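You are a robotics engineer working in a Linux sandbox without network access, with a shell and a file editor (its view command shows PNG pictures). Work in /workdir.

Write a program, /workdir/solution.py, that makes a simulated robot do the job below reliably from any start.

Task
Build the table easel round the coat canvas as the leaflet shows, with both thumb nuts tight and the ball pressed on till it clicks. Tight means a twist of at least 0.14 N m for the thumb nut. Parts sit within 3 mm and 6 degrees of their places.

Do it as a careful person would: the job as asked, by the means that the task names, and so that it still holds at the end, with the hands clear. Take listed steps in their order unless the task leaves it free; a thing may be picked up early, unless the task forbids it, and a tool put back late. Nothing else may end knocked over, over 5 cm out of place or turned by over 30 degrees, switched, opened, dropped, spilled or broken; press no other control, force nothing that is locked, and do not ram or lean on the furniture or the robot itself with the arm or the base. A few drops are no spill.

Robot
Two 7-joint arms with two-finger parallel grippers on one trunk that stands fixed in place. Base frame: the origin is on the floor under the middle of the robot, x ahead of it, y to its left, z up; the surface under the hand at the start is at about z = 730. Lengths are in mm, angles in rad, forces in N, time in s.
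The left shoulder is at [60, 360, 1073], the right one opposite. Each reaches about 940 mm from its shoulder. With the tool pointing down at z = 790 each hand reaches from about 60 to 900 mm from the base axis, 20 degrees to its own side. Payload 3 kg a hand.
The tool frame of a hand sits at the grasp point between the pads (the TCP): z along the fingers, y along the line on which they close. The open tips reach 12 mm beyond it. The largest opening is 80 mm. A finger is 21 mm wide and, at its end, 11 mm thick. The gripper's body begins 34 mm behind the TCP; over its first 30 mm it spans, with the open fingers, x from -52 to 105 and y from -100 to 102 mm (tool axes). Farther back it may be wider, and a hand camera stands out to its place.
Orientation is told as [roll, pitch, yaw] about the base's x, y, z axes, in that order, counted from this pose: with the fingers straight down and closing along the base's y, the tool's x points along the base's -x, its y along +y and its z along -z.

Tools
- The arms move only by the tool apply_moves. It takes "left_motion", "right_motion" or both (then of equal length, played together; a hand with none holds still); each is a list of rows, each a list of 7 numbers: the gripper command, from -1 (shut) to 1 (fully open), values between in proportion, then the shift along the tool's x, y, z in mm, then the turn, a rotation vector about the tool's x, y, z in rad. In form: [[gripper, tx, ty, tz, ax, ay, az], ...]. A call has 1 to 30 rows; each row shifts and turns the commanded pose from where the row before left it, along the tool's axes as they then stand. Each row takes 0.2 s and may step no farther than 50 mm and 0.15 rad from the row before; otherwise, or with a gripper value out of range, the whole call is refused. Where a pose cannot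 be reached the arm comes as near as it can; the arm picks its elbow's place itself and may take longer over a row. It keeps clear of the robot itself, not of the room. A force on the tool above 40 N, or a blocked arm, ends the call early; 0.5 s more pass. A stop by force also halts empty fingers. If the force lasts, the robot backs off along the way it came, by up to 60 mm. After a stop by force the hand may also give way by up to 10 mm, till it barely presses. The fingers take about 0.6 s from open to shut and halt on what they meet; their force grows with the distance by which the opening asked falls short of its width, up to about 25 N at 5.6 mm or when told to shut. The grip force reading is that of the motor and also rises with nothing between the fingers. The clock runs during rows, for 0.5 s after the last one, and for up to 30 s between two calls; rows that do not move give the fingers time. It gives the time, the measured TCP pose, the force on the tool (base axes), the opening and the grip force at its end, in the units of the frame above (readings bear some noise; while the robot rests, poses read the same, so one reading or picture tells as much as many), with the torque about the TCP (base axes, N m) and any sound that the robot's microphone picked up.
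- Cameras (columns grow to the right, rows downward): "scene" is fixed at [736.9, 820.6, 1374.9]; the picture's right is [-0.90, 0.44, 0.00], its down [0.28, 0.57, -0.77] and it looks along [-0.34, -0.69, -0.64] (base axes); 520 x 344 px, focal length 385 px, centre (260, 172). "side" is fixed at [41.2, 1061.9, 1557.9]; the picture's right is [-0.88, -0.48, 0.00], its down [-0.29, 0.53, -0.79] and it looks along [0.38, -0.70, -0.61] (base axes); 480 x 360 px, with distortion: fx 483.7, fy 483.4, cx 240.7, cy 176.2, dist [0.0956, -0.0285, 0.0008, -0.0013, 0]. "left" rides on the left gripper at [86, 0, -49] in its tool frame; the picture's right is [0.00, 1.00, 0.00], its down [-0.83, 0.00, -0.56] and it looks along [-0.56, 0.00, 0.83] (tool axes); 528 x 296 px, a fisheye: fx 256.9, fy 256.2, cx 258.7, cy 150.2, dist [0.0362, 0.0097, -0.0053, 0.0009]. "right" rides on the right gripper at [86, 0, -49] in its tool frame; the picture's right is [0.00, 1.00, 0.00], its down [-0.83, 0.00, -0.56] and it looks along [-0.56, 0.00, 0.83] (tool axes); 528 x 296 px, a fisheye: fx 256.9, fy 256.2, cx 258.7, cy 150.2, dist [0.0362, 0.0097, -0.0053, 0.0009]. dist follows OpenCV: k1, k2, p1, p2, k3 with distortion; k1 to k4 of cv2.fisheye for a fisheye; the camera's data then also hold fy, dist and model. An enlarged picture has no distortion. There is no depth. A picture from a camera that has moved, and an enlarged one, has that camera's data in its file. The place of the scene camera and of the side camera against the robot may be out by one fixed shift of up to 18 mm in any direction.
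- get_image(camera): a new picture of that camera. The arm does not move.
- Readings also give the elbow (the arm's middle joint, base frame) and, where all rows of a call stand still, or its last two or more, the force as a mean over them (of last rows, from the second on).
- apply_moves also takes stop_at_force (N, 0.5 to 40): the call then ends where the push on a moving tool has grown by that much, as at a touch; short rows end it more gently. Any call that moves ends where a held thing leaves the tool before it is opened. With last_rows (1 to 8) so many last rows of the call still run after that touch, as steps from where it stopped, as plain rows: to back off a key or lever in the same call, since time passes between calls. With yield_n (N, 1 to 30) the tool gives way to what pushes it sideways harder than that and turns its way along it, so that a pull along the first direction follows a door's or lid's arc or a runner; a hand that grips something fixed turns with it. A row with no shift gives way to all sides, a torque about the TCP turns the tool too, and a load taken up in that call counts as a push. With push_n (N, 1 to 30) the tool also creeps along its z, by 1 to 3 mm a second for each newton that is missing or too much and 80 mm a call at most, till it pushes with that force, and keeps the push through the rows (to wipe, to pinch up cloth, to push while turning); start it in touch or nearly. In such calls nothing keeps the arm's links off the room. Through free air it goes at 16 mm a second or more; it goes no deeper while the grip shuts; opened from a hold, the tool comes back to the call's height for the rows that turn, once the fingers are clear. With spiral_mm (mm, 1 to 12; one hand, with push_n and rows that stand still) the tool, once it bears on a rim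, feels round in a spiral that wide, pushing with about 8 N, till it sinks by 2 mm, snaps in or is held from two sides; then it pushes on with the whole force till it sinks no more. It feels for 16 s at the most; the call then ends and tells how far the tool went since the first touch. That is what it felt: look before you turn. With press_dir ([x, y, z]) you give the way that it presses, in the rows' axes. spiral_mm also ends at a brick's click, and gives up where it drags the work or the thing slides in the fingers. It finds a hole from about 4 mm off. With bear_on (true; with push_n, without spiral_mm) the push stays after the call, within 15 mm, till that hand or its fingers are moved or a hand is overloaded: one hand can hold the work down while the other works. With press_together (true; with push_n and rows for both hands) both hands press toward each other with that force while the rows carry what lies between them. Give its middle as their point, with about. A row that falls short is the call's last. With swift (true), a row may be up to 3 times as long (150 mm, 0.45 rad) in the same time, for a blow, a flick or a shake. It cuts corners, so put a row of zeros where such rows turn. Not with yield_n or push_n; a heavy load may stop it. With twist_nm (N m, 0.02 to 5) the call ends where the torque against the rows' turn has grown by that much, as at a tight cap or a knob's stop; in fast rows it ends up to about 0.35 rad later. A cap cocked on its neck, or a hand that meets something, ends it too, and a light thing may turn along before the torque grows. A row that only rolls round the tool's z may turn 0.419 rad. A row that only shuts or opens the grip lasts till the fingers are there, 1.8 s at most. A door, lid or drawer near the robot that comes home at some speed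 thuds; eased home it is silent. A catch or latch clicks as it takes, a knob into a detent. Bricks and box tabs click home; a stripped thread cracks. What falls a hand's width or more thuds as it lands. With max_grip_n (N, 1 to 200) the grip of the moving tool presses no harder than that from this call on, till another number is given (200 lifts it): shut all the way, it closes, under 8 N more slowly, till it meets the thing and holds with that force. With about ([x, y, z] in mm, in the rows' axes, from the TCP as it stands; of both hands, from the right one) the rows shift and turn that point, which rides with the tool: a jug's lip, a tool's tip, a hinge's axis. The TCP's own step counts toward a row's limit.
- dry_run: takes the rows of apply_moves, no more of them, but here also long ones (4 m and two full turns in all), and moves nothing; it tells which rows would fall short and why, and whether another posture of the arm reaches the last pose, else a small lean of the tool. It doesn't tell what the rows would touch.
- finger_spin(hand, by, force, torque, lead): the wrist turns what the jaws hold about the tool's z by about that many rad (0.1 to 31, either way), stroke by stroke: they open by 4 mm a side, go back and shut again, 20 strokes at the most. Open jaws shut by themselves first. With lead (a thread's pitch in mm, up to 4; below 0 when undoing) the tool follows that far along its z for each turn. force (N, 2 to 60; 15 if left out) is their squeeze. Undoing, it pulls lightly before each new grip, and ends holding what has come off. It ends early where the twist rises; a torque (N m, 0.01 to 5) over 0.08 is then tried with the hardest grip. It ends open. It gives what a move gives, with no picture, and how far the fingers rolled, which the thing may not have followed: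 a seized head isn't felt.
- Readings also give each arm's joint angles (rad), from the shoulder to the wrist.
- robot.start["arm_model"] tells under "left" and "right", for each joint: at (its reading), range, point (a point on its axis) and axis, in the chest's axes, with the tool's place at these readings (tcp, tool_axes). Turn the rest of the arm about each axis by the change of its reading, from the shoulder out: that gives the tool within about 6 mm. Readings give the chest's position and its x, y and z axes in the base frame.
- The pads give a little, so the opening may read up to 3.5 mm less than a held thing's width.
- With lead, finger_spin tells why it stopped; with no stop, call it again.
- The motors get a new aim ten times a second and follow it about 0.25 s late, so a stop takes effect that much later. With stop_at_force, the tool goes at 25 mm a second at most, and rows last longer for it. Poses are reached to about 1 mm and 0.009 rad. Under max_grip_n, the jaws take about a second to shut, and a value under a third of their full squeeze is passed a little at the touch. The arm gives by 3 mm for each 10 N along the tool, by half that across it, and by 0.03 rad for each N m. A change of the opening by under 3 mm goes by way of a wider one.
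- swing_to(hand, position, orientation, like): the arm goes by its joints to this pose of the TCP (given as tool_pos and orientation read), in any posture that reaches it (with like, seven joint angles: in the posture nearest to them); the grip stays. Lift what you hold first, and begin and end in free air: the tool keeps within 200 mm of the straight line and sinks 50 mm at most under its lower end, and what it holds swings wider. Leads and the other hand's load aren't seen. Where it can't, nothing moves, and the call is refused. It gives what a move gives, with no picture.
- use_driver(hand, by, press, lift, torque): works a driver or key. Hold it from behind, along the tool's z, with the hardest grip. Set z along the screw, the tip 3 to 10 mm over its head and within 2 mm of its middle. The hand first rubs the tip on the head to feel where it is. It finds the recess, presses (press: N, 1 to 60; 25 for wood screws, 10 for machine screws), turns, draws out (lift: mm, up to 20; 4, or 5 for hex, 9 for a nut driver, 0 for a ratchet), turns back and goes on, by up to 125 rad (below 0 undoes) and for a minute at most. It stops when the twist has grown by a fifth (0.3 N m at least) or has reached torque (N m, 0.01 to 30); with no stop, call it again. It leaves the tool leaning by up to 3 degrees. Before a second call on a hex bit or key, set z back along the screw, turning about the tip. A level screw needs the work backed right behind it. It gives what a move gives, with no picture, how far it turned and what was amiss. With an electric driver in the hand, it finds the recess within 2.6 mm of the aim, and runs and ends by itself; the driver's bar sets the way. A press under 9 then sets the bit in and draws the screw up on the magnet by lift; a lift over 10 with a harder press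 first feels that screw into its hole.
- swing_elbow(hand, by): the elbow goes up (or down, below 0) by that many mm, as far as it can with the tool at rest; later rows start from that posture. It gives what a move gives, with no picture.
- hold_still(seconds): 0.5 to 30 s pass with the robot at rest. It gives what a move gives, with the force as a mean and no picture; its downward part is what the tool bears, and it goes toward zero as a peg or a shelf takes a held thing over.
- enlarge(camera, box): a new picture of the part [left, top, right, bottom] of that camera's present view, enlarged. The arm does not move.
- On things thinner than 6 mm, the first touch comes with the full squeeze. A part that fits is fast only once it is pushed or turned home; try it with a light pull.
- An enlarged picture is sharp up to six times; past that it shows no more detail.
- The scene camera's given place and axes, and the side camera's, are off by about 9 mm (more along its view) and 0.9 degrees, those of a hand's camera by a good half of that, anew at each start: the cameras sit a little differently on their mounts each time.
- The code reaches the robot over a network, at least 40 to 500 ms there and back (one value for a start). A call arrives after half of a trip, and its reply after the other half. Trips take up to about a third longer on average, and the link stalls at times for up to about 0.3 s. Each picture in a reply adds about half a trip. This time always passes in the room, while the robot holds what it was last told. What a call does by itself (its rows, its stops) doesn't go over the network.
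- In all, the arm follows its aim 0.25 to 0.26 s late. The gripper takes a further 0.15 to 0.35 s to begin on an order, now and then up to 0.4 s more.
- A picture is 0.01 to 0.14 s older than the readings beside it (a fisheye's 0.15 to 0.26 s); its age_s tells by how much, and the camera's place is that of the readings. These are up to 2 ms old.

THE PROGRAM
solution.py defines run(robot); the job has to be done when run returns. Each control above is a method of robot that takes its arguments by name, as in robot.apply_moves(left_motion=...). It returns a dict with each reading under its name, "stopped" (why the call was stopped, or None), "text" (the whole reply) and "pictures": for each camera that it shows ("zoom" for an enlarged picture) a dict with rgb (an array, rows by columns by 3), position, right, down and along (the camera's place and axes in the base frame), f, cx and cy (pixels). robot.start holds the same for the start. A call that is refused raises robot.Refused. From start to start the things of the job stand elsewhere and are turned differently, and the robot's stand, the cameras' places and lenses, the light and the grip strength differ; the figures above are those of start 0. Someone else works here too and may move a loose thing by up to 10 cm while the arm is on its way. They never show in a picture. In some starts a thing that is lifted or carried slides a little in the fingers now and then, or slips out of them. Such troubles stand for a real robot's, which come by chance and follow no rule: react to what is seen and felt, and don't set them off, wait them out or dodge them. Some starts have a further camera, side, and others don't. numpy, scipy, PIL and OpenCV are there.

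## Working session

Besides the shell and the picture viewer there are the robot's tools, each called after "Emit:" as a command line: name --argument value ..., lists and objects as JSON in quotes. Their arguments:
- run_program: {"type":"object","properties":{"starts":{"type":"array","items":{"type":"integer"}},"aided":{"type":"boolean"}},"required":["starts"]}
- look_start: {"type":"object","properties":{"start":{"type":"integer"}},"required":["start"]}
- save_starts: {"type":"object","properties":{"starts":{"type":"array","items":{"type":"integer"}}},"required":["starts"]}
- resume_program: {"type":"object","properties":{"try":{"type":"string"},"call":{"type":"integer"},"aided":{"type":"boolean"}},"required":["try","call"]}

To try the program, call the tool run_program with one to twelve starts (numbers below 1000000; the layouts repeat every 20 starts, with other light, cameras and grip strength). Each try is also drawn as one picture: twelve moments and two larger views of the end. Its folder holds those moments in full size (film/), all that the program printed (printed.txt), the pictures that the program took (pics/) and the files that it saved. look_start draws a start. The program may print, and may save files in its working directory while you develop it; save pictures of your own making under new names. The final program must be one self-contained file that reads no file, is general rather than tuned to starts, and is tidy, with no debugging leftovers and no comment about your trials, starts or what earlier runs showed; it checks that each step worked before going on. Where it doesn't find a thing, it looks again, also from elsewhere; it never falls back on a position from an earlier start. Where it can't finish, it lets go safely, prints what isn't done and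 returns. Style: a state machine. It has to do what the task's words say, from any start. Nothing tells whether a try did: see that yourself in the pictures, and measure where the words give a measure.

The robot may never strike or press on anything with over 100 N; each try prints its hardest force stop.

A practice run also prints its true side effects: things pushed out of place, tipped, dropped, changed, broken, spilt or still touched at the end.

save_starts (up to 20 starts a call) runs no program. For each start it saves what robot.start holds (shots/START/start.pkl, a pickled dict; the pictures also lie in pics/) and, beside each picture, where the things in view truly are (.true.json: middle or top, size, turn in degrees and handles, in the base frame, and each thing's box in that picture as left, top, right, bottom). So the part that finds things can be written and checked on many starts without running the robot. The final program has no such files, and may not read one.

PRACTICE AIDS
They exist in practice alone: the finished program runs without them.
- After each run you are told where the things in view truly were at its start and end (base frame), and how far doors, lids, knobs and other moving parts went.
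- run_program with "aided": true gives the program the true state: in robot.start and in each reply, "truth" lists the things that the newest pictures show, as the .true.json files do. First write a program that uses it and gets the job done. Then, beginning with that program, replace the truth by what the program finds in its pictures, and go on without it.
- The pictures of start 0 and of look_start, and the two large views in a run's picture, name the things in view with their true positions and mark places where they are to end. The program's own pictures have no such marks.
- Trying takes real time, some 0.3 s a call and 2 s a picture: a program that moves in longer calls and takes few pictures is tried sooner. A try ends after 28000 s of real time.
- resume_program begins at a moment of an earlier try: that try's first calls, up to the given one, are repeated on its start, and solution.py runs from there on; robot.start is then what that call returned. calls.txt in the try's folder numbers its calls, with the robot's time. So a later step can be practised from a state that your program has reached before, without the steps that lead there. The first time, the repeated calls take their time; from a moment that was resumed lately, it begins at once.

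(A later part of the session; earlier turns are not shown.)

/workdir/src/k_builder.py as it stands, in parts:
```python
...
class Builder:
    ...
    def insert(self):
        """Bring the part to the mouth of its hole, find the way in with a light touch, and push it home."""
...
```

Emit:
run_program --starts '[134,135,136,137,138,139,140,141,142,143,144]'

```text
start 134: the program ran to its end; ended at 2559 s after 1184 calls; force stops 0; side effects: none; picture: runs/048_start134/film.png
truly, at the start (base frame, mm): easel upright middle [465.0, 317.0, 753.0], turned 109.0 degrees; brass peg middle [750.0, -244.0, 744.0], turned -75.0 degrees; easel upright middle [517.0, 317.0, 753.0], turned 109.0 degrees; brass peg middle [499.0, -12.0, 744.0], turned -63.0 degrees; easel ledge middle [587.0, 315.0, 746.0], turned -90.0 degrees; head rail middle [642.0, 416.0, 747.0], turned 92.0 degrees; easel mast middle [725.0, 316.0, 755.0], turned 154.0 degrees; coat canvas middle [720.0, -195.0, 813.0], turned -90.0 degrees; canvas clamp middle [440.0, -259.0, 743.0], turned -23.0 degrees; pencil drawer middle [513.0, -75.0, 749.0], turned -90.0 degrees; blue water pot middle [403.0, -38.0, 749.0], turned -33.0 degrees; short red brush middle [643.0, -145.0, 751.0], turned -180.0 degrees; thumb nut middle [603.0, -278.0, 740.0], turned -25.0 degrees; thumb nut middle [673.0, -213.0, 745.0], turned -12.0 degrees; ball finial middle [486.0, 36.0, 750.0], turned -123.0 degrees; easel box middle [638.0, 80.0, 770.0], turned -90.0 degrees
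truly, at the end (base frame, mm): easel upright middle [676.0, 130.0, 861.0], turned -92.0 degrees; easel upright middle [676.0, 31.0, 861.0], turned -91.0 degrees; brass peg middle [661.0, 30.0, 816.0], turned 91.0 degrees; easel ledge middle [659.0, 80.0, 831.0], turned -90.0 degrees; head rail middle [685.0, 81.0, 925.0], turned 91.0 degrees; easel mast middle [694.0, 81.0, 968.0], turned -89.0 degrees; coat canvas middle [662.0, 79.0, 910.0], turned -90.0 degrees; canvas clamp middle [684.0, 80.0, 987.0], turned -89.0 degrees; pencil drawer middle [612.0, 80.0, 757.0], turned -90.0 degrees; blue water pot middle [588.0, 19.0, 790.0], turned 169.0 degrees; short red brush middle [581.0, 104.0, 788.0], turned 0.0 degrees; thumb nut middle [687.0, 130.0, 940.0], turned -26.0 degrees; thumb nut middle [688.0, 31.0, 940.0], turned 97.0 degrees; ball finial middle [704.0, 81.0, 1018.0], turned 141.0 degrees
INSERT: the ledge has caught on the second upright
The easel is built.

start 135: the program ran to its end; ended at 2141 s after 836 calls; force stops 0; side effects: none; picture: runs/048_start135/film.png
truly, at the start (base frame, mm): easel upright middle [565.0, 367.0, 753.0], turned 109.0 degrees; brass peg middle [749.0, -228.0, 739.0], turned -125.0 degrees; easel upright middle [617.0, 367.0, 753.0], turned 109.0 degrees; brass peg middle [849.0, 41.0, 745.0], turned 29.0 degrees; easel ledge middle [686.0, 354.0, 746.0], turned 75.0 degrees; head rail middle [778.0, 456.0, 747.0], turned -1.0 degrees; easel mast middle [825.0, 366.0, 755.0], turned 156.0 degrees; coat canvas middle [820.0, -145.0, 813.0], turned -90.0 degrees; canvas clamp middle [799.0, -1.0, 750.0], turned -15.0 degrees; pencil drawer middle [547.0, 2.0, 749.0], turned -1.0 degrees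; blue water pot middle [636.0, -232.0, 750.0], turned -41.0 degrees; short red brush middle [743.0, -95.0, 751.0], turned -180.0 degrees; thumb nut middle [525.0, -191.0, 745.0], turned -133.0 degrees; thumb nut middle [559.0, -277.0, 737.0], turned 116.0 degrees; ball finial middle [689.0, -14.0, 750.0], turned -107.0 degrees; easel work mat middle [690.0, 130.0, 744.0], turned -90.0 degrees
truly, at the end (base frame, mm): easel upright middle [740.0, 181.0, 861.0], turned -90.0 degrees; brass peg middle [725.0, 81.0, 816.0], turned -88.0 degrees; easel upright middle [741.0, 81.0, 861.0], turned -90.0 degrees; brass peg middle [725.0, 181.0, 816.0], turned -85.0 degrees; easel ledge middle [757.0, 255.0, 746.0], turned -2.0 degrees; head rail middle [778.0, 456.0, 747.0], turned -1.0 degrees; easel mast middle [825.0, 366.0, 755.0], turned 134.0 degrees; coat canvas middle [641.0, -484.0, 805.0], turned -119.0 degrees; canvas clamp middle [799.0, 0.0, 750.0], turned -15.0 degrees; pencil drawer middle [541.0, 1.0, 749.0], turned 4.0 degrees; blue water pot middle [636.0, -232.0, 749.0], turned -41.0 degrees; short red brush middle [742.0, -95.0, 751.0], turned -180.0 degrees; thumb nut middle [525.0, -191.0, 745.0], turned -133.0 degrees; thumb nut middle [559.0, -277.0, 737.0], turned 116.0 degrees; ball finial middle [689.0, -14.0, 750.0], turned -107.0 degrees
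PUT_DOWN: the peg slipped out of the fingers
CARRY: the peg slipped out of the fingers
HAND_OVER: the peg slipped out of the fingers
CARRY: the ledge slipped out of the fingers
PICK: the fingers met something on their way
PICK: the fingers met something on their way
FIND: the ledge cannot be gripped where it lies
FIND: the ledge cannot be gripped where it lies
FIND: the ledge cannot be gripped where it lies
FIND: the ledge cannot be gripped where it lies
FIND: the ledge cannot be gripped where it lies
FIND: the ledge cannot be gripped where it lies
FIND: the ledge cannot be gripped where it lies
FIND: the ledge cannot be gripped where it lies
FIND: the ledge cannot be gripped where it lies
FIND: the ledge cannot be gripped where it lies
Not done: ledge, head rail, right thumb nut, left thumb nut, mast, canvas, clamp, ball, drawer, pot, brush

start 136: the program ran to its end; ended at 2312 s after 1164 calls; force stops 0; side effects: none; picture: runs/048_start136/film.png
truly, at the start (base frame, mm): easel upright middle [465.0, 267.0, 753.0], turned 112.0 degrees; brass peg middle [674.0, -270.0, 744.0], turned 131.0 degrees; easel upright middle [517.0, 267.0, 753.0], turned 112.0 degrees; brass peg middle [388.0, -194.0, 750.0], turned 125.0 degrees; easel ledge middle [587.0, 265.0, 746.0], turned -90.0 degrees; head rail middle [650.0, 333.0, 747.0], turned 98.0 degrees; easel mast middle [725.0, 266.0, 755.0], turned 162.0 degrees; coat canvas middle [720.0, -245.0, 813.0], turned -90.0 degrees; canvas clamp middle [578.0, -121.0, 746.0], turned 159.0 degrees; pencil drawer middle [444.0, -82.0, 749.0], turned 150.0 degrees; blue water pot middle [724.0, -371.0, 745.0], turned 52.0 degrees; short red brush middle [643.0, -195.0, 751.0], turned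 -180.0 degrees; thumb nut middle [471.0, -375.0, 737.0], turned 59.0 degrees; thumb nut middle [742.0, -28.0, 745.0], turned -74.0 degrees; ball finial middle [648.0, -360.0, 742.0], turned 95.0 degrees; easel box middle [638.0, 30.0, 770.0], turned -90.0 degrees
truly, at the end (base frame, mm): easel upright middle [676.0, 80.0, 861.0], turned -92.0 degrees; brass peg middle [661.0, -19.0, 816.0], turned 83.0 degrees; easel upright middle [676.0, -20.0, 861.0], turned -91.0 degrees; brass peg middle [661.0, 80.0, 816.0], turned 89.0 degrees; easel ledge middle [659.0, 30.0, 831.0], turned -90.0 degrees; head rail middle [685.0, 30.0, 925.0], turned -89.0 degrees; easel mast middle [692.0, 31.0, 968.0], turned -90.0 degrees; coat canvas middle [661.0, 31.0, 910.0], turned -90.0 degrees; canvas clamp middle [682.0, 31.0, 987.0], turned -90.0 degrees; pencil drawer middle [613.0, 31.0, 757.0], turned -90.0 degrees; blue water pot middle [588.0, -32.0, 790.0], turned 64.0 degrees; short red brush middle [581.0, 55.0, 788.0], turned 0.0 degrees; thumb nut middle [687.0, -19.0, 940.0], turned 129.0 degrees; thumb nut middle [687.0, 80.0, 940.0], turned 17.0 degrees; ball finial middle [701.0, 31.0, 1018.0], turned 37.0 degrees
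PICK: the rail slipped out of the fingers
PICK: the pot slipped out of the fingers
The easel is built.

start 137: the program ran to its end; ended at 2118 s after 1108 calls; force stops 0; side effects: none; picture: runs/048_start137/film.png
truly, at the start (base frame, mm): easel upright middle [515.0, 367.0, 753.0], turned 108.0 degrees; brass peg middle [467.0, -61.0, 744.0], turned -92.0 degrees; easel upright middle [567.0, 367.0, 753.0], turned 108.0 degrees; brass peg middle [598.0, -255.0, 750.0], turned -54.0 degrees; easel ledge middle [643.0, 344.0, 746.0], turned 102.0 degrees; head rail middle [715.0, 365.0, 747.0], turned -90.0 degrees; easel mast middle [775.0, 366.0, 755.0], turned 156.0 degrees; coat canvas middle [770.0, -145.0, 813.0], turned -90.0 degrees; canvas clamp middle [677.0, -207.0, 745.0], turned 180.0 degrees; pencil drawer middle [520.0, 181.0, 749.0], turned 175.0 degrees; blue water pot middle [782.0, -276.0, 745.0], turned 154.0 degrees; short red brush middle [693.0, -95.0, 751.0], turned -180.0 degrees; thumb nut middle [727.0, -202.0, 745.0], turned -26.0 degrees; thumb nut middle [479.0, 77.0, 745.0], turned 13.0 degrees; ball finial middle [558.0, 83.0, 750.0], turned -82.0 degrees; easel box middle [687.0, 130.0, 770.0], turned -90.0 degrees
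truly, at the end (base frame, mm): easel upright middle [726.0, 180.0, 861.0], turned -91.0 degrees; brass peg middle [711.0, 81.0, 816.0], turned -91.0 degrees; easel upright middle [726.0, 81.0, 861.0], turned -91.0 degrees; brass peg middle [710.0, 180.0, 816.0], turned -90.0 degrees; easel ledge middle [709.0, 130.0, 831.0], turned -90.0 degrees; head rail middle [735.0, 130.0, 925.0], turned -89.0 degrees; easel mast middle [744.0, 130.0, 968.0], turned -89.0 degrees; coat canvas middle [711.0, 130.0, 910.0], turned -90.0 degrees; canvas clamp middle [734.0, 129.0, 987.0], turned -89.0 degrees; pencil drawer middle [663.0, 130.0, 757.0], turned -90.0 degrees; blue water pot middle [638.0, 68.0, 790.0], turned -176.0 degrees; short red brush middle [631.0, 154.0, 788.0], turned 0.0 degrees; thumb nut middle [737.0, 180.0, 940.0], turned -107.0 degrees; thumb nut middle [737.0, 81.0, 940.0], turned -153.0 degrees; ball finial middle [753.0, 129.0, 1018.0], turned -145.0 degrees
The easel is built.

start 138: the program ran to its end; ended at 2193 s after 1131 calls; force stops 0; side effects: none; picture: runs/048_start138/film.png
truly, at the start (base frame, mm): easel upright middle [365.0, 317.0, 753.0], turned 106.0 degrees; brass peg middle [341.0, 32.0, 744.0], turned -81.0 degrees; easel upright middle [417.0, 317.0, 753.0], turned 106.0 degrees; brass peg middle [503.0, -36.0, 744.0], turned -137.0 degrees; easel ledge middle [495.0, 333.0, 746.0], turned -104.0 degrees; head rail middle [565.0, 315.0, 747.0], turned -90.0 degrees; easel mast middle [625.0, 316.0, 755.0], turned 151.0 degrees; coat canvas middle [620.0, -195.0, 813.0], turned -90.0 degrees; canvas clamp middle [607.0, -75.0, 751.0], turned -90.0 degrees; pencil drawer middle [344.0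, -290.0, 747.0], turned 157.0 degrees; blue water pot middle [504.0, -331.0, 745.0], turned -4.0 degrees; short red brush middle [543.0, -145.0, 751.0], turned -180.0 degrees; thumb nut middle [456.0, -85.0, 745.0], turned 167.0 degrees; thumb nut middle [330.0, -85.0, 745.0], turned -47.0 degrees; ball finial middle [725.0, -211.0, 742.0], turned 174.0 degrees; easel box middle [538.0, 80.0, 770.0], turned -90.0 degrees
truly, at the end (base frame, mm): easel upright middle [576.0, 130.0, 861.0], turned -92.0 degrees; brass peg middle [561.0, 30.0, 816.0], turned -90.0 degrees; easel upright middle [576.0, 30.0, 861.0], turned -91.0 degrees; brass peg middle [561.0, 130.0, 816.0], turned -86.0 degrees; easel ledge middle [559.0, 80.0, 831.0], turned -90.0 degrees; head rail middle [585.0, 80.0, 925.0], turned -89.0 degrees; easel mast middle [592.0, 80.0, 968.0], turned -89.0 degrees; coat canvas middle [562.0, 80.0, 910.0], turned -89.0 degrees; canvas clamp middle [582.0, 79.0, 987.0], turned -89.0 degrees; pencil drawer middle [514.0, 80.0, 757.0], turned -90.0 degrees; blue water pot middle [488.0, 18.0, 790.0], turned -176.0 degrees; short red brush middle [481.0, 104.0, 788.0], turned 0.0 degrees; thumb nut middle [588.0, 30.0, 940.0], turned -15.0 degrees; thumb nut middle [587.0, 129.0, 940.0], turned 42.0 degrees; ball finial middle [600.0, 80.0, 1018.0], turned -134.0 degrees
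The easel is built.

start 139: the program ran to its end; ended at 2406 s after 1215 calls; force stops 0; side effects: none; picture: runs/048_start139/film.png
truly, at the start (base frame, mm): easel upright middle [365.0, 217.0, 753.0], turned 108.0 degrees; brass peg middle [503.0, -150.0, 744.0], turned 84.0 degrees; easel upright middle [417.0, 217.0, 753.0], turned 108.0 degrees; brass peg middle [346.0, -116.0, 744.0], turned 49.0 degrees; easel ledge middle [483.0, 287.0, 746.0], turned 91.0 degrees; head rail middle [550.0, 241.0, 747.0], turned -87.0 degrees; easel mast middle [625.0, 216.0, 755.0], turned 155.0 degrees; coat canvas middle [620.0, -295.0, 813.0], turned -90.0 degrees; canvas clamp middle [364.0, -18.0, 746.0], turned 60.0 degrees; pencil drawer middle [413.0, -175.0, 749.0], turned -90.0 degrees; blue water pot middle [487.0, -369.0, 753.0], turned 171.0 degrees; short red brush middle [543.0, -245.0, 751.0], turned -180.0 degrees; thumb nut middle [310.0, -184.0, 739.0], turned 103.0 degrees; thumb nut middle [595.0, -212.0, 745.0], turned 90.0 degrees; ball finial middle [376.0, -297.0, 750.0], turned -18.0 degrees; easel box middle [538.0, -20.0, 770.0], turned -90.0 degrees
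truly, at the end (base frame, mm): easel upright middle [576.0, 30.0, 861.0], turned -92.0 degrees; brass peg middle [561.0, 31.0, 816.0], turned -95.0 degrees; easel upright middle [576.0, -70.0, 861.0], turned -91.0 degrees; brass peg middle [561.0, -70.0, 816.0], turned -113.0 degrees; easel ledge middle [559.0, -20.0, 831.0], turned -90.0 degrees; head rail middle [586.0, -20.0, 925.0], turned 90.0 degrees; easel mast middle [594.0, -20.0, 968.0], turned -90.0 degrees; coat canvas middle [562.0, -21.0, 910.0], turned -90.0 degrees; canvas clamp middle [584.0, -21.0, 987.0], turned -90.0 degrees; pencil drawer middle [514.0, -20.0, 757.0], turned -90.0 degrees; blue water pot middle [489.0, -81.0, 790.0], turned 41.0 degrees; short red brush middle [481.0, 3.0, 788.0], turned 0.0 degrees; thumb nut middle [588.0, 30.0, 940.0], turned -33.0 degrees; thumb nut middle [588.0, -69.0, 940.0], turned 96.0 degrees; ball finial middle [603.0, -20.0, 1018.0], turned -113.0 degrees
CARRY: the rail slipped out of the fingers
The easel is built.

start 140: the program ran to its end; ended at 1845 s after 844 calls; force stops 0; side effects: ea canvas is still touched; picture: runs/048_start140/film.png
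truly, at the start (base frame, mm): easel upright middle [415.0, 417.0, 753.0], turned 104.0 degrees; brass peg middle [693.0, -191.0, 750.0], turned 138.0 degrees; easel upright middle [467.0, 417.0, 753.0], turned 104.0 degrees; brass peg middle [481.0, 159.0, 744.0], turned -157.0 degrees; easel ledge middle [559.0, 440.0, 746.0], turned 52.0 degrees; head rail middle [433.0, 218.0, 747.0], turned 82.0 degrees; easel mast middle [675.0, 416.0, 755.0], turned 148.0 degrees; coat canvas middle [670.0, -95.0, 813.0], turned -90.0 degrees; canvas clamp middle [385.0, -29.0, 746.0], turned -111.0 degrees; pencil drawer middle [576.0, -210.0, 746.0], turned -30.0 degrees; blue water pot middle [474.0, -166.0, 753.0], turned 28.0 degrees; short red brush middle [593.0, -45.0, 751.0], turned -180.0 degrees; thumb nut middle [404.0, 110.0, 745.0], turned 21.0 degrees; thumb nut middle [382.0, -263.0, 737.0], turned 48.0 degrees; ball finial middle [795.0, -88.0, 742.0], turned 169.0 degrees; easel box middle [588.0, 180.0, 770.0], turned -90.0 degrees
truly, at the end (base frame, mm): easel upright middle [626.0, 230.0, 861.0], turned -92.0 degrees; brass peg middle [611.0, 230.0, 816.0], turned 111.0 degrees; easel upright middle [626.0, 130.0, 861.0], turned -92.0 degrees; brass peg middle [611.0, 130.0, 816.0], turned -110.0 degrees; easel ledge middle [609.0, 180.0, 831.0], turned -90.0 degrees; head rail middle [636.0, 180.0, 925.0], turned 90.0 degrees; easel mast middle [644.0, 180.0, 968.0], turned -90.0 degrees; coat canvas middle [241.0, 450.0, 739.0], turned 0.0 degrees; canvas clamp middle [386.0, -30.0, 746.0], turned -111.0 degrees; pencil drawer middle [576.0, -211.0, 746.0], turned -29.0 degrees; blue water pot middle [474.0, -166.0, 753.0], turned 28.0 degrees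; short red brush middle [592.0, -45.0, 751.0], turned 180.0 degrees; thumb nut middle [637.0, 130.0, 940.0], turned 135.0 degrees; thumb nut middle [637.0, 229.0, 940.0], turned 153.0 degrees; ball finial middle [795.0, -88.0, 742.0], turned 169.0 degrees
INSERT: the ledge does not find its way in
PUT_DOWN: the table was not felt
CARRY: there is nowhere to put the canvas down
CARRY: there is nowhere to put the canvas down
CARRY: there is nowhere to put the canvas down
CARRY: there is nowhere to put the canvas down
CARRY: there is nowhere to put the canvas down
CARRY: there is nowhere to put the canvas down
CARRY: there is nowhere to put the canvas down
CARRY: there is nowhere to put the canvas down
CARRY: there is nowhere to put the canvas down
CARRY: there is nowhere to put the canvas down
Not done: canvas, clamp, ball, drawer, pot, brush

start 141: the program ran to its end; ended at 2698 s after 1262 calls; force stops 0; side effects: none; picture: runs/048_start141/film.png
truly, at the start (base frame, mm): easel upright middle [565.0, 217.0, 753.0], turned 109.0 degrees; brass peg middle [580.0, -75.0, 744.0], turned 44.0 degrees; easel upright middle [617.0, 217.0, 753.0], turned 109.0 degrees; brass peg middle [493.0, -176.0, 750.0], turned -5.0 degrees; easel ledge middle [687.0, 215.0, 746.0], turned -90.0 degrees; head rail middle [766.0, 253.0, 747.0], turned -99.0 degrees; easel mast middle [825.0, 216.0, 755.0], turned 159.0 degrees; coat canvas middle [820.0, -295.0, 813.0], turned -90.0 degrees; canvas clamp middle [635.0, -414.0, 738.0], turned -128.0 degrees; pencil drawer middle [613.0, -175.0, 749.0], turned -90.0 degrees; blue water pot middle [511.0, -38.0, 750.0], turned -121.0 degrees; short red brush middle [743.0, -245.0, 751.0], turned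 -180.0 degrees; thumb nut middle [775.0, -340.0, 745.0], turned -173.0 degrees; thumb nut middle [687.0, -410.0, 737.0], turned 179.0 degrees; ball finial middle [715.0, -141.0, 750.0], turned 2.0 degrees; easel box middle [738.0, -20.0, 770.0], turned -90.0 degrees
truly, at the end (base frame, mm): easel upright middle [777.0, 30.0, 861.0], turned -92.0 degrees; brass peg middle [761.0, -70.0, 816.0], turned 87.0 degrees; easel upright middle [776.0, -70.0, 861.0], turned -91.0 degrees; brass peg middle [762.0, 31.0, 816.0], turned -70.0 degrees; easel ledge middle [760.0, -20.0, 831.0], turned -90.0 degrees; head rail middle [786.0, -20.0, 925.0], turned 90.0 degrees; easel mast middle [793.0, -20.0, 968.0], turned -90.0 degrees; coat canvas middle [762.0, -20.0, 910.0], turned -90.0 degrees; canvas clamp middle [783.0, -20.0, 987.0], turned -90.0 degrees; pencil drawer middle [713.0, -20.0, 757.0], turned -90.0 degrees; blue water pot middle [688.0, -81.0, 790.0], turned 76.0 degrees; short red brush middle [681.0, 5.0, 788.0], turned 0.0 degrees; thumb nut middle [788.0, -70.0, 940.0], turned 30.0 degrees; thumb nut middle [789.0, 30.0, 940.0], turned -61.0 degrees; ball finial middle [801.0, -20.0, 1018.0], turned -37.0 degrees
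INSERT: the ledge has caught on the second upright
The easel is built.

start 142: the program ran to its end; ended at 2436 s after 1135 calls; force stops 0; side effects: none; picture: runs/048_start142/film.png
truly, at the start (base frame, mm): easel upright middle [515.0, 217.0, 753.0], turned 106.0 degrees; brass peg middle [516.0, -238.0, 745.0], turned -150.0 degrees; easel upright middle [567.0, 217.0, 753.0], turned 106.0 degrees; brass peg middle [516.0, -362.0, 744.0], turned 1.0 degrees; easel ledge middle [637.0, 215.0, 746.0], turned -90.0 degrees; head rail middle [712.0, 173.0, 747.0], turned 97.0 degrees; easel mast middle [775.0, 216.0, 755.0], turned 154.0 degrees; coat canvas middle [770.0, -295.0, 813.0], turned -90.0 degrees; canvas clamp middle [720.0, -400.0, 738.0], turned 99.0 degrees; pencil drawer middle [536.0, -10.0, 749.0], turned 169.0 degrees; blue water pot middle [455.0, -322.0, 749.0], turned 16.0 degrees; short red brush middle [693.0, -245.0, 751.0], turned -180.0 degrees; thumb nut middle [612.0, -438.0, 737.0], turned -18.0 degrees; thumb nut middle [820.0, -300.0, 740.0], turned -17.0 degrees; ball finial middle [653.0, -361.0, 750.0], turned -20.0 degrees; easel box middle [688.0, -20.0, 770.0], turned -90.0 degrees
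truly, at the end (base frame, mm): easel upright middle [726.0, 30.0, 861.0], turned -92.0 degrees; brass peg middle [711.0, -69.0, 816.0], turned -97.0 degrees; easel upright middle [726.0, -69.0, 861.0], turned -91.0 degrees; brass peg middle [711.0, 31.0, 816.0], turned 85.0 degrees; easel ledge middle [709.0, -20.0, 831.0], turned -90.0 degrees; head rail middle [735.0, -19.0, 925.0], turned 91.0 degrees; easel mast middle [744.0, -20.0, 968.0], turned -89.0 degrees; coat canvas middle [712.0, -19.0, 910.0], turned -90.0 degrees; canvas clamp middle [734.0, -20.0, 987.0], turned -89.0 degrees; pencil drawer middle [663.0, -19.0, 757.0], turned -90.0 degrees; blue water pot middle [639.0, -81.0, 790.0], turned 180.0 degrees; short red brush middle [631.0, 5.0, 788.0], turned 0.0 degrees; thumb nut middle [738.0, 30.0, 940.0], turned 43.0 degrees; thumb nut middle [738.0, -69.0, 940.0], turned -150.0 degrees; ball finial middle [754.0, -19.0, 1018.0], turned -150.0 degrees
CONFIRM: the left thumb nut did not go in
The easel is built.

start 143: the program ran to its end; ended at 2191 s after 1105 calls; force stops 0; side effects: none; picture: runs/048_start143/film.png
truly, at the start (base frame, mm): easel upright middle [465.0, 367.0, 753.0], turned 109.0 degrees; brass peg middle [807.0, -103.0, 750.0], turned -29.0 degrees; easel upright middle [517.0, 367.0, 753.0], turned 109.0 degrees; brass peg middle [400.0, -22.0, 750.0], turned -147.0 degrees; easel ledge middle [587.0, 365.0, 746.0], turned -90.0 degrees; head rail middle [665.0, 365.0, 747.0], turned -90.0 degrees; easel mast middle [725.0, 366.0, 755.0], turned 162.0 degrees; coat canvas middle [720.0, -145.0, 813.0], turned -90.0 degrees; canvas clamp middle [786.0, -188.0, 742.0], turned 123.0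 degrees; pencil drawer middle [445.0, 197.0, 749.0], turned -1.0 degrees; blue water pot middle [452.0, -241.0, 745.0], turned -53.0 degrees; short red brush middle [643.0, -95.0, 751.0], turned -180.0 degrees; thumb nut middle [543.0, 2.0, 745.0], turned 171.0 degrees; thumb nut middle [641.0, -233.0, 741.0], turned 179.0 degrees; ball finial middle [477.0, 31.0, 750.0], turned 151.0 degrees; easel box middle [638.0, 130.0, 770.0], turned -90.0 degrees
truly, at the end (base frame, mm): easel upright middle [676.0, 180.0, 861.0], turned -92.0 degrees; brass peg middle [661.0, 80.0, 816.0], turned 94.0 degrees; easel upright middle [676.0, 80.0, 861.0], turned -92.0 degrees; brass peg middle [661.0, 180.0, 816.0], turned -96.0 degrees; easel ledge middle [659.0, 130.0, 831.0], turned -90.0 degrees; head rail middle [685.0, 131.0, 925.0], turned -90.0 degrees; easel mast middle [693.0, 131.0, 968.0], turned -89.0 degrees; coat canvas middle [662.0, 129.0, 910.0], turned -90.0 degrees; canvas clamp middle [682.0, 130.0, 988.0], turned -90.0 degrees; pencil drawer middle [614.0, 130.0, 757.0], turned -90.0 degrees; blue water pot middle [588.0, 68.0, 790.0], turned 152.0 degrees; short red brush middle [582.0, 154.0, 788.0], turned 0.0 degrees; thumb nut middle [687.0, 80.0, 940.0], turned -26.0 degrees; thumb nut middle [687.0, 180.0, 940.0], turned 112.0 degrees; ball finial middle [701.0, 130.0, 1018.0], turned 116.0 degrees
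INSERT: the ledge has caught on the second upright
The easel is built.

start 144: the program ran to its end; ended at 2388 s after 1110 calls; force stops 0; side effects: none; picture: runs/048_start144/film.png
truly, at the start (base frame, mm): easel upright middle [515.0, 317.0, 753.0], turned 108.0 degrees; brass peg middle [534.0, -48.0, 744.0], turned -114.0 degrees; easel upright middle [567.0, 317.0, 753.0], turned 108.0 degrees; brass peg middle [440.0, -237.0, 750.0], turned 45.0 degrees; easel ledge middle [641.0, 294.0, 746.0], turned -80.0 degrees; head rail middle [715.0, 315.0, 747.0], turned -90.0 degrees; easel mast middle [775.0, 316.0, 755.0], turned 154.0 degrees; coat canvas middle [770.0, -195.0, 813.0], turned -90.0 degrees; canvas clamp middle [828.0, -253.0, 742.0], turned 136.0 degrees; pencil drawer middle [506.0, 19.0, 749.0], turned 98.0 degrees; blue water pot middle [647.0, -129.0, 753.0], turned 25.0 degrees; short red brush middle [693.0, -145.0, 751.0], turned -180.0 degrees; thumb nut middle [605.0, -321.0, 737.0], turned -148.0 degrees; thumb nut middle [578.0, -247.0, 745.0], turned 30.0 degrees; ball finial middle [683.0, -246.0, 750.0], turned 91.0 degrees; easel box middle [687.0, 80.0, 770.0], turned -90.0 degrees
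truly, at the end (base frame, mm): easel upright middle [728.0, 130.0, 861.0], turned -93.0 degrees; brass peg middle [711.0, 31.0, 816.0], turned -86.0 degrees; easel upright middle [727.0, 31.0, 861.0], turned -92.0 degrees; brass peg middle [712.0, 130.0, 816.0], turned 65.0 degrees; easel ledge middle [710.0, 81.0, 831.0], turned -91.0 degrees; head rail middle [737.0, 81.0, 925.0], turned -90.0 degrees; easel mast middle [744.0, 80.0, 968.0], turned -91.0 degrees; coat canvas middle [713.0, 82.0, 910.0], turned -90.0 degrees; canvas clamp middle [733.0, 81.0, 987.0], turned -91.0 degrees; pencil drawer middle [664.0, 81.0, 757.0], turned -91.0 degrees; blue water pot middle [639.0, 19.0, 790.0], turned 2.0 degrees; short red brush middle [632.0, 105.0, 788.0], turned -1.0 degrees; thumb nut middle [739.0, 130.0, 940.0], turned -39.0 degrees; thumb nut middle [738.0, 31.0, 940.0], turned 42.0 degrees; ball finial middle [751.0, 80.0, 1018.0], turned 15.0 degrees
PICK: the upright slipped out of the fingers
RECOVER: the left arm was stopped: stopped in row 1 (left hand): the held thing left the tool; the commanded pose is now the measured one
PICK: the fingers met something on their way
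The easel is built.
```

View /workdir/runs/048_start135/film.png

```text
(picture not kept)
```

View /workdir/runs/048_start140/film.png

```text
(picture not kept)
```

```bash
cd /workdir; ls runs/048_start135 runs/048_start135/film; ls runs/048_start135/pics | wc -l; tail -5 runs/048_start135/calls.txt | cut -c1-250; echo; tail -45 runs/048_start140/calls.txt | cut -c1-200
```

```text
runs/048_start135:
calls.txt
film
film.png
pics
printed.txt
solution.py

runs/048_start135/film:
00_0s.png
01_41s.png
02_88s.png
03_177s.png
04_318s.png
05_492s.png
06_705s.png
07_971s.png
08_1282s.png
09_1588s.png
10_1861s.png
11_2141s.png
448
832 2130.7 s swing_to
833 2132.2 s hold_still
834 2132.5 s enlarge
835 2138.9 s swing_to
836 2141.3 s swing_to

800 1707.5 s swing_to
801 1708.9 s apply_moves
802 1711.8 s swing_to
803 1713.8 s swing_to
804 1716.2 s swing_to
805 1717.5 s hold_still
806 1717.7 s enlarge
807 1720.2 s apply_moves
808 1722.8 s apply_moves
809 1724.1 s apply_moves
810 1726.4 s apply_moves
811 1728.8 s swing_to
812 1731.2 s swing_to
813 1733.5 s swing_to
814 1734.8 s hold_still
815 1735.0 s enlarge
816 1738.2 s swing_to
817 1740.8 s swing_to
818 1742.1 s hold_still
819 1742.4 s enlarge
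820 1745.6 s swing_to
821 1747.0 s hold_still
822 1747.2 s enlarge
823 1750.4 s swing_to
824 1752.7 s swing_to
825 1754.1 s hold_still
826 1754.3 s enlarge
827 1755.4 s enlarge
828 1764.8 s swing_to
829 1766.8 s swing_to
830 1769.2 s swing_to
831 1770.6 s swing_to
832 1772.2 s swing_to
833 1774.3 s swing_to
834 1776.6 s swing_to
835 1779.6 s apply_moves
836 1783.1 s apply_moves
837 1785.3 s apply_moves
838 1794.8 s swing_to
839 1797.5 s swing_to
840 1834.2 s apply_moves
841 1839.3 s apply_moves
842 1840.6 s apply_moves
843 1843.0 s apply_moves
844 1844.8 s swing_to
```

```bash
cd /workdir && ls runs/048_start140/pics | grep png | tail -16; cat dev/mont.py; python3 - <<'E'
import glob,cv2,sys
sys.path.insert(0,'/workdir/dev')
from mont import mont
fs=sorted(glob.glob('/workdir/runs/048_start140/pics/*.png'),key=lambda f:int(f.split('/')[-1].split('_')[0]))[-9:]
ims=[]
for f in fs:
    im=cv2.imread(f); im=cv2.resize(im,(420,420)); cv2.putText(im,f.split('/')[-1],(5,20),0,0.6,(0,255,255),2); ims.append(im)
import numpy as np
cv2.imwrite('/workdir/view/f140.png',np.vstack([np.hstack(ims[i:i+3]) for i in (0,3,6)]))
E
```

```text
833_zoom.png
834_zoom.png
840_zoom.png
841_zoom.png
842_zoom.png
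846_zoom.png
847_zoom.png
848_zoom.png
853_zoom.png
856_zoom.png
864_zoom.png
873_zoom.png
878_zoom.png
881_zoom.png
885_zoom.png
886_zoom.png
import pickle, numpy as np, cv2, sys
def mont(ims, cols, scale=1.0):
    h=max(i.shape[0] for i in ims); w=max(i.shape[1] for i in ims)
    rows=(len(ims)+cols-1)//cols
    M=np.zeros((rows*h,cols*w,3),np.uint8)
    for k,i in enumerate(ims):
        M[(k//cols)*h:(k//cols)*h+i.shape[0],(k%cols)*w:(k%cols)*w+i.shape[1]]=i
    if scale!=1: M=cv2.resize(M,None,fx=scale,fy=scale,interpolation=cv2.INTER_CUBIC if scale>1 else cv2.INTER_AREA)
    return M
if __name__=='__main__':
    ims=[]
    for s in range(20):
        d=pickle.load(open(f'shots/{s}/start.pkl','rb'))
        im=d['pictures']['scene']['rgb'][:,:,::-1].copy()
        cv2.putText(im,str(s),(5,20),0,0.7,(0,255,255),2)
        ims.append(im)
        print(s,d['left_tool_pos'],d['right_tool_pos'],d['left_orientation'],d['right_orientation'],d['chest position'],d['pictures']['scene']['position'],d['pictures']['scene']['f'],d['pictures']['scene']['rgb'].shape,list(d['pictures']), d['pictures']['left']['f'],d['pictures']['left']['rgb'].shape)
    cv2.imwrite('view/m0.png',mont(ims[:9],3)); cv2.imwrite('view/m1.png',mont(ims[9:],4))
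```

View /workdir/view/f140.png

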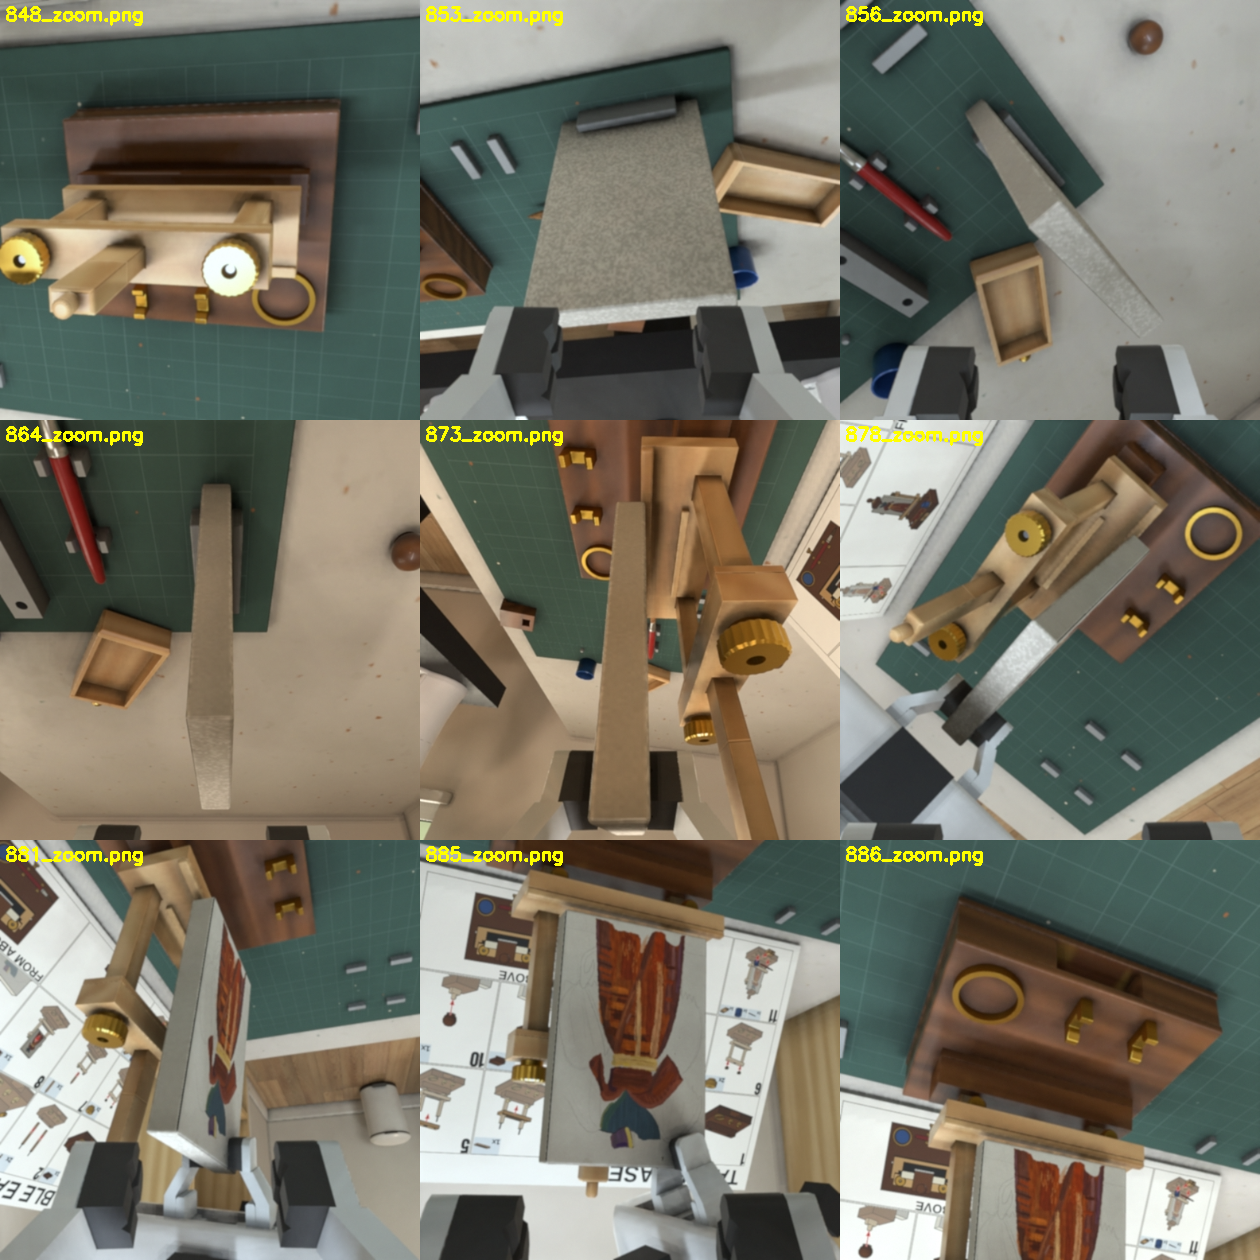

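```bash
cd /workdir && cat runs/048_start140/pics/873_zoom.json; echo; ls runs/048_start140/pics | grep png | head -60 | tr '\n' ' '; echo; sed -n 30,80p dev/lib.py | cut -c1-220; cat dev/fake.py | cut -c1-220 | head -50
```

```text
{"position": [599.9, 313.2, 1008.4], "right": [0.9927, 0.0027, -0.1208], "down": [0.1, -0.5788, 0.8094], "along": [-0.0678, -0.8156, -0.5748], "f": 364.7, "cx": 278.7, "cy": 266.4, "age_s": 0.208}
000_left.png 000_right.png 000_scene.png 000_side.png 007_zoom.png 008_zoom.png 009_zoom.png 010_zoom.png 015_zoom.png 016_zoom.png 020_zoom.png 021_zoom.png 025_zoom.png 026_zoom.png 031_zoom.png 032_zoom.png 036_zoom.png 037_zoom.png 040_zoom.png 041_zoom.png 045_zoom.png 048_zoom.png 052_zoom.png 056_zoom.png 060_zoom.png 063_zoom.png 067_zoom.png 073_zoom.png 077_zoom.png 081_zoom.png 084_zoom.png 088_zoom.png 091_zoom.png 095_zoom.png 099_zoom.png 102_zoom.png 107_zoom.png 119_zoom.png 124_zoom.png 128_zoom.png 132_zoom.png 133_zoom.png 140_zoom.png 141_zoom.png 142_zoom.png 147_zoom.png 148_zoom.png 149_zoom.png 155_zoom.png 158_zoom.png 163_zoom.png 173_zoom.png 177_zoom.png 182_zoom.png 185_zoom.png 186_zoom.png 193_zoom.png 194_zoom.png 195_zoom.png 199_zoom.png 
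            acc.setdefault(key,[]).append((*r[i],off[i]/sc,st[i]))
    out=[]
    for k,a in sorted(acc.items(),key=lambda x:str(x[0])):
        a=np.array(a)
        if a[:,4].sum()<5: continue
        s=robust_step(a[:,:3],a[:,3],a[:,4],0.25,np.eye(3)*0.3,np.zeros(3))
        out.append('('+' '.join('*' if k[i]=='*' else f'{k[i]:g}{s[i]:+.1f}' for i in range(3))+')')
    print(' '.join(out))
NAMES={'upright':'easel upright','ledge':'easel ledge','rail':'head rail','mast':'easel mast','drawer':'pencil drawer','clamp':'canvas clamp','ball':'ball finial','peg':'brass peg','nut':'thumb nut','pot':'blue water pot
def load_world(run):
    T,C=pickle.load(open(run+'/world.pkl','rb')); w=World()
    for k,P in T: w.add(k,P)
    w.mat=w.things[0]; cams={}
    for s,(o,st) in zip(SIDES,C): cams[s]=Camera(); cams[s].offset=o; cams[s].stretch=st
    return w,cams
def load_views(run,cams=None):
    out=[]; cams=cams or {s:Camera() for s in SIDES}
    for tag,side,p,arms in pickle.load(open(run+'/log.pkl','rb')):
        v=View(p,cams[side]); v.side=side; v.tag=tag
        v.screens=[((finger_shape if s==side else hand_shape)(round(o)),T) for s,(T,o) in zip(SIDES,arms)]
        out.append(v)
    return out
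def vs_truth(s,kind,P):
    c=apply(P,SHAPES[kind].centre)
    t=min([t for t in truth(s) if t['name']==NAMES[kind]],key=lambda t:np.linalg.norm(t['centre']-c))
    return c-t['centre'],np.degrees(np.arccos((P[:3,:3]@(Y if kind=='brush' else Z))[2])),t['tilt']
import json,os
def truth(start):
    out=[]
    for f in ('side','left','right','scene'):
        fn=f'/workdir/shots/{start%20}/pics/000_{f}.true.json'
        if os.path.exists(fn):
            for t in json.load(open(fn))['things']:
                if not any(t['name']==o['name'] and t['centre']==o['centre'] for o in out): out.append(t)
    return out

LIE=rot(np.pi/2*X)
def kit(b):
    def lying(kind,c): return Thing(kind,frame(b+c,LIE)@frame(-SHAPES[kind].centre))
    return [Thing('mat',frame(b+(-47.5,0,0))),Thing('box',frame(b)),lying('upright',(-172.5,237,15)),lying('upright',(-120.5,237,15)),lying('mast',(87.5,236,17)),Thing('canvas',frame(b+(82.5,-275,0))),Thing('brush',frame
def true_box(start):
    b=np.array([t for t in truth(start) if t['name']=='easel upright'][0]['centre'],float); u=[t['centre'] for t in truth(start) if t['name']=='easel upright']
    b=np.array([np.round((min(x[0] for x in u)+172.5-537.5)/50)*50+537.5,u[0][1]-237,738]); return b
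_p6=p6
exec(compile(open('/workdir/dev/harness.py').read(),'harness','exec'))
def note(*a): print(*a)
def snap(*a,**k): pass
def ck(run,pat): return _load(sorted(glob.glob(f'/workdir/runs/{run}*/ck/*{pat}*'))[0])
def snapped(run,pat): return _load(sorted(glob.glob(f'/workdir/runs/{run}*/snap/*{pat}*.pkl'))[0])
def sub_fit(sh,T,views,sel,reach=1.5,radial=None,others=()):
    """3D shift (+ radius change) of the selected edge points"""
exec(open('/workdir/dev/lib.py').read())
class Fake:
    class Refused(Exception): pass
    def __init__(s): s.n=0
    def bind(s,b,pic):
        s.b=b; s.pic=pic; s.st={a.side:dict(T=a.pose.copy(),q=a.q.copy(),o=a.opening) for a in b.rig.arms}
    def reply(s):
        r={'stopped':None,'text':'clock: 1'}; s.n+=1
        for k,v in s.st.items():
            r.update({k+'_tool_pos':v['T'][:3,3],k+'_orientation':Rotation.from_matrix(v['T'][:3,:3]@TOOL_DOWN).as_euler('xyz'),k+'_joint angles':v['q'],k+'_ft_force':np.random.normal(0,.6,3),k+'_moment':np.random.normal
        return r
    def arm(s,k): return s.b.rig.arms[SIDES.index(k)]
    def apply_moves(s,**k):
        for side in SIDES:
            for row in k.get(side+'_motion',()):
                v=s.st[side]; v['T']=v['T']@frame(row[1:4],rot(row[4:])); v['q']=s.arm(side).chain.solve(v['T'],v['q'])[0][0]
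                if row[0]>-1: v['o']=40*(row[0]+1)
        return s.reply()
    def swing_to(s,hand,position,orientation,like):
        s.st[hand].update(T=frame(position,Rotation.from_euler('xyz',orientation).as_matrix()@TOOL_DOWN),q=np.array(like)); return s.reply()
    def hold_still(s,seconds): return s.reply()
    def enlarge(s,camera,box):
        C=s.st[camera]['T']@MOUNT
        return {'pictures':{'zoom':dict(rgb=s.pic,position=C[:3,3],right=C[:3,0],down=C[:3,1],along=C[:3,2],f=600,cx=264,cy=264)}}
def fake(run,pat):
    r=Fake(); b=_load(sorted(glob.glob(f'/workdir/runs/{run}*/ck/*{pat}*'))[0],r); r.bind(b,np.random.randint(100,110,(528,528,3)).astype(np.uint8))
    for k,v in dict(misses=0,doubted=None).items(): vars(b).setdefault(k,v)
    if not isinstance(b.doubts,Counter): b.doubts=Counter()
    b.rig.clicked=False; vars(b.world).setdefault('deck',None)
    for a in b.rig.arms: a.moment=np.zeros(3)
    return b
```

```bash
cd /workdir && sed -n 1,62p dev/harness.py | cut -c1-240; sed -n 85,110p dev/harness.py | cut -c1-240
```

```text
import resource,pickle,json,os,sys,time,types,traceback,glob
np.set_printoptions(precision=2,suppress=True,linewidth=200)
_D=types.SimpleNamespace(n=0,clock=0.0,log=None,stop=None,t0=time.time(),last=None)
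def p6(T): return np.r_[T[:3,3],np.degrees(rotvec(T))].round(2)
def note(*a):
    _D.troubles=getattr(_D,'troubles',0)+(a[0]=='TROUBLE')
    a=[tuple(round(float(y),2) for y in x) if isinstance(x,tuple) and all(isinstance(y,(int,float,np.number)) for y in x) else round(float(x),2) if isinstance(x,(float,np.floating)) else x for x in a]
    with open('log.txt','a') as f: print(f'[{_D.n} {_D.clock:.0f}s]',*a,file=f)
def snap(tag,views,things,others=()):
    ims=[]
    for view in views:
        im=view.rgb[:,:,::-1].copy()
        for sh,T in things:
            for q in visible_edges(sh,T,view,[o for o in others if o[1] is not T])[1]: cv2.circle(im,tuple(int(round(v*16)) for v in q),14,(0,0,255),-1,cv2.LINE_AA,4)
        ims.append(cv2.resize(im[::-1,::-1],(528,528)))
    if ims:
        os.makedirs('snap',exist_ok=True); cv2.imwrite(f'snap/{_D.n:04d}_{tag}.jpg',np.hstack(ims),[1,92])
        for v in views: v._cache={}
        _dump((views,[(next(k for k,s in SHAPES.items() if s is sh),T) for sh,T in things if any(s is sh for s in SHAPES.values())]),f'snap/{_D.n:04d}_{tag}.pkl')
class _Spy:
    def __init__(s,robot): s._r=robot; s.Refused=robot.Refused; s.start=robot.start
    def __getattr__(s,name):
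        f=getattr(s._r,name)
        def call(**k):
            _D.n+=1
            if time.time()-_D.t0>_D.real+200: print('capped'); raise _Stop()
            try: r=f(**k)
            except s.Refused as e: note('REFUSED',name,e); raise
            _D.clock=r.get('clock',_D.clock); _D.last=r
            with open('replies.txt','a') as o:
                print(_D.n,name,{a:(f'{len(b)} rows' if a.endswith('motion') else b) for a,b in k.items()},' | '.join(l for l in r.get('text','').split('\n') if not any(w in l for w in('elbow','chest'))),file=o)
            return r
        return call
class _P(pickle.Pickler):
    def persistent_id(s,o):
        if isinstance(o,_Spy): return ('robot',)
        if isinstance(o,State): return ('state',o.name)
        if isinstance(o,type) and globals().get(o.__name__) is o and o.__module__==State.__module__: return ('class',o.__name__)
        if isinstance(o,Shape):
            for k,v in SHAPES.items():
                if v is o: return ('shape',k)
            if len(o.solids)==8: return ('fingers',int(round(2*(np.abs(o.solids[0][:,1]).max()-12))))
            if len(o.solids)==len(hand_boxes(10)[0]): return ('hand',int(round(2*np.abs(o.solids[0][:,1]).min())))
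        return None
class _Any:
    def __new__(c,*a): return object.__new__(c)
def _dump(o,fn):
    with open(fn,'wb') as f: _P(f).dump(o)
def _load(fn,robot=None):
    class U(pickle.Unpickler):
        def persistent_load(s,p):
            return robot if p[0]=='robot' else State[p[1]] if p[0]=='state' else globals().get(p[1],_Any) if p[0]=='class' else SHAPES[p[1]] if p[0]=='shape' else finger_shape(p[1]) if p[0]=='fingers' else hand_shape(p[1])
    return U(open(fn,'rb')).load()
class _Stop(Exception): pass
def checkpoint(b):
    os.makedirs('ck',exist_ok=True); name=b.step.name.replace(' ','_') if b.step else '-'
    for v in b.views or (): v._cache={}
    st=b.rig.start; b.rig.start=None; _dump(b,f'ck/{_D.n:04d}_{name}_{b.state.name}.pkl'); b.rig.start=st
    note('==',name,b.state.name,f'cpu {time.process_time():.0f} real {time.time()-_D.t0:.0f} mem {resource.getrusage(0).ru_maxrss//1000}')
    if _D.troubles>=_D.most or _D.clock>_D.cap or time.time()-_D.t0>_D.real: print('capped'); raise _Stop()
    if _D.stop and re.search(_D.stop,f'{name} {b.state.name}') and _D.n>_D.n0: raise _Stop()
import re,ctypes
        if cfg.get('script'): exec(open(cfg['script']).read(),{**globals(),'b':b})
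        else: b.run(); checkpoint(b)
    except _Stop: print('stopped as asked')
    except Exception: note(traceback.format_exc()); print(traceback.format_exc()[-600:])
```

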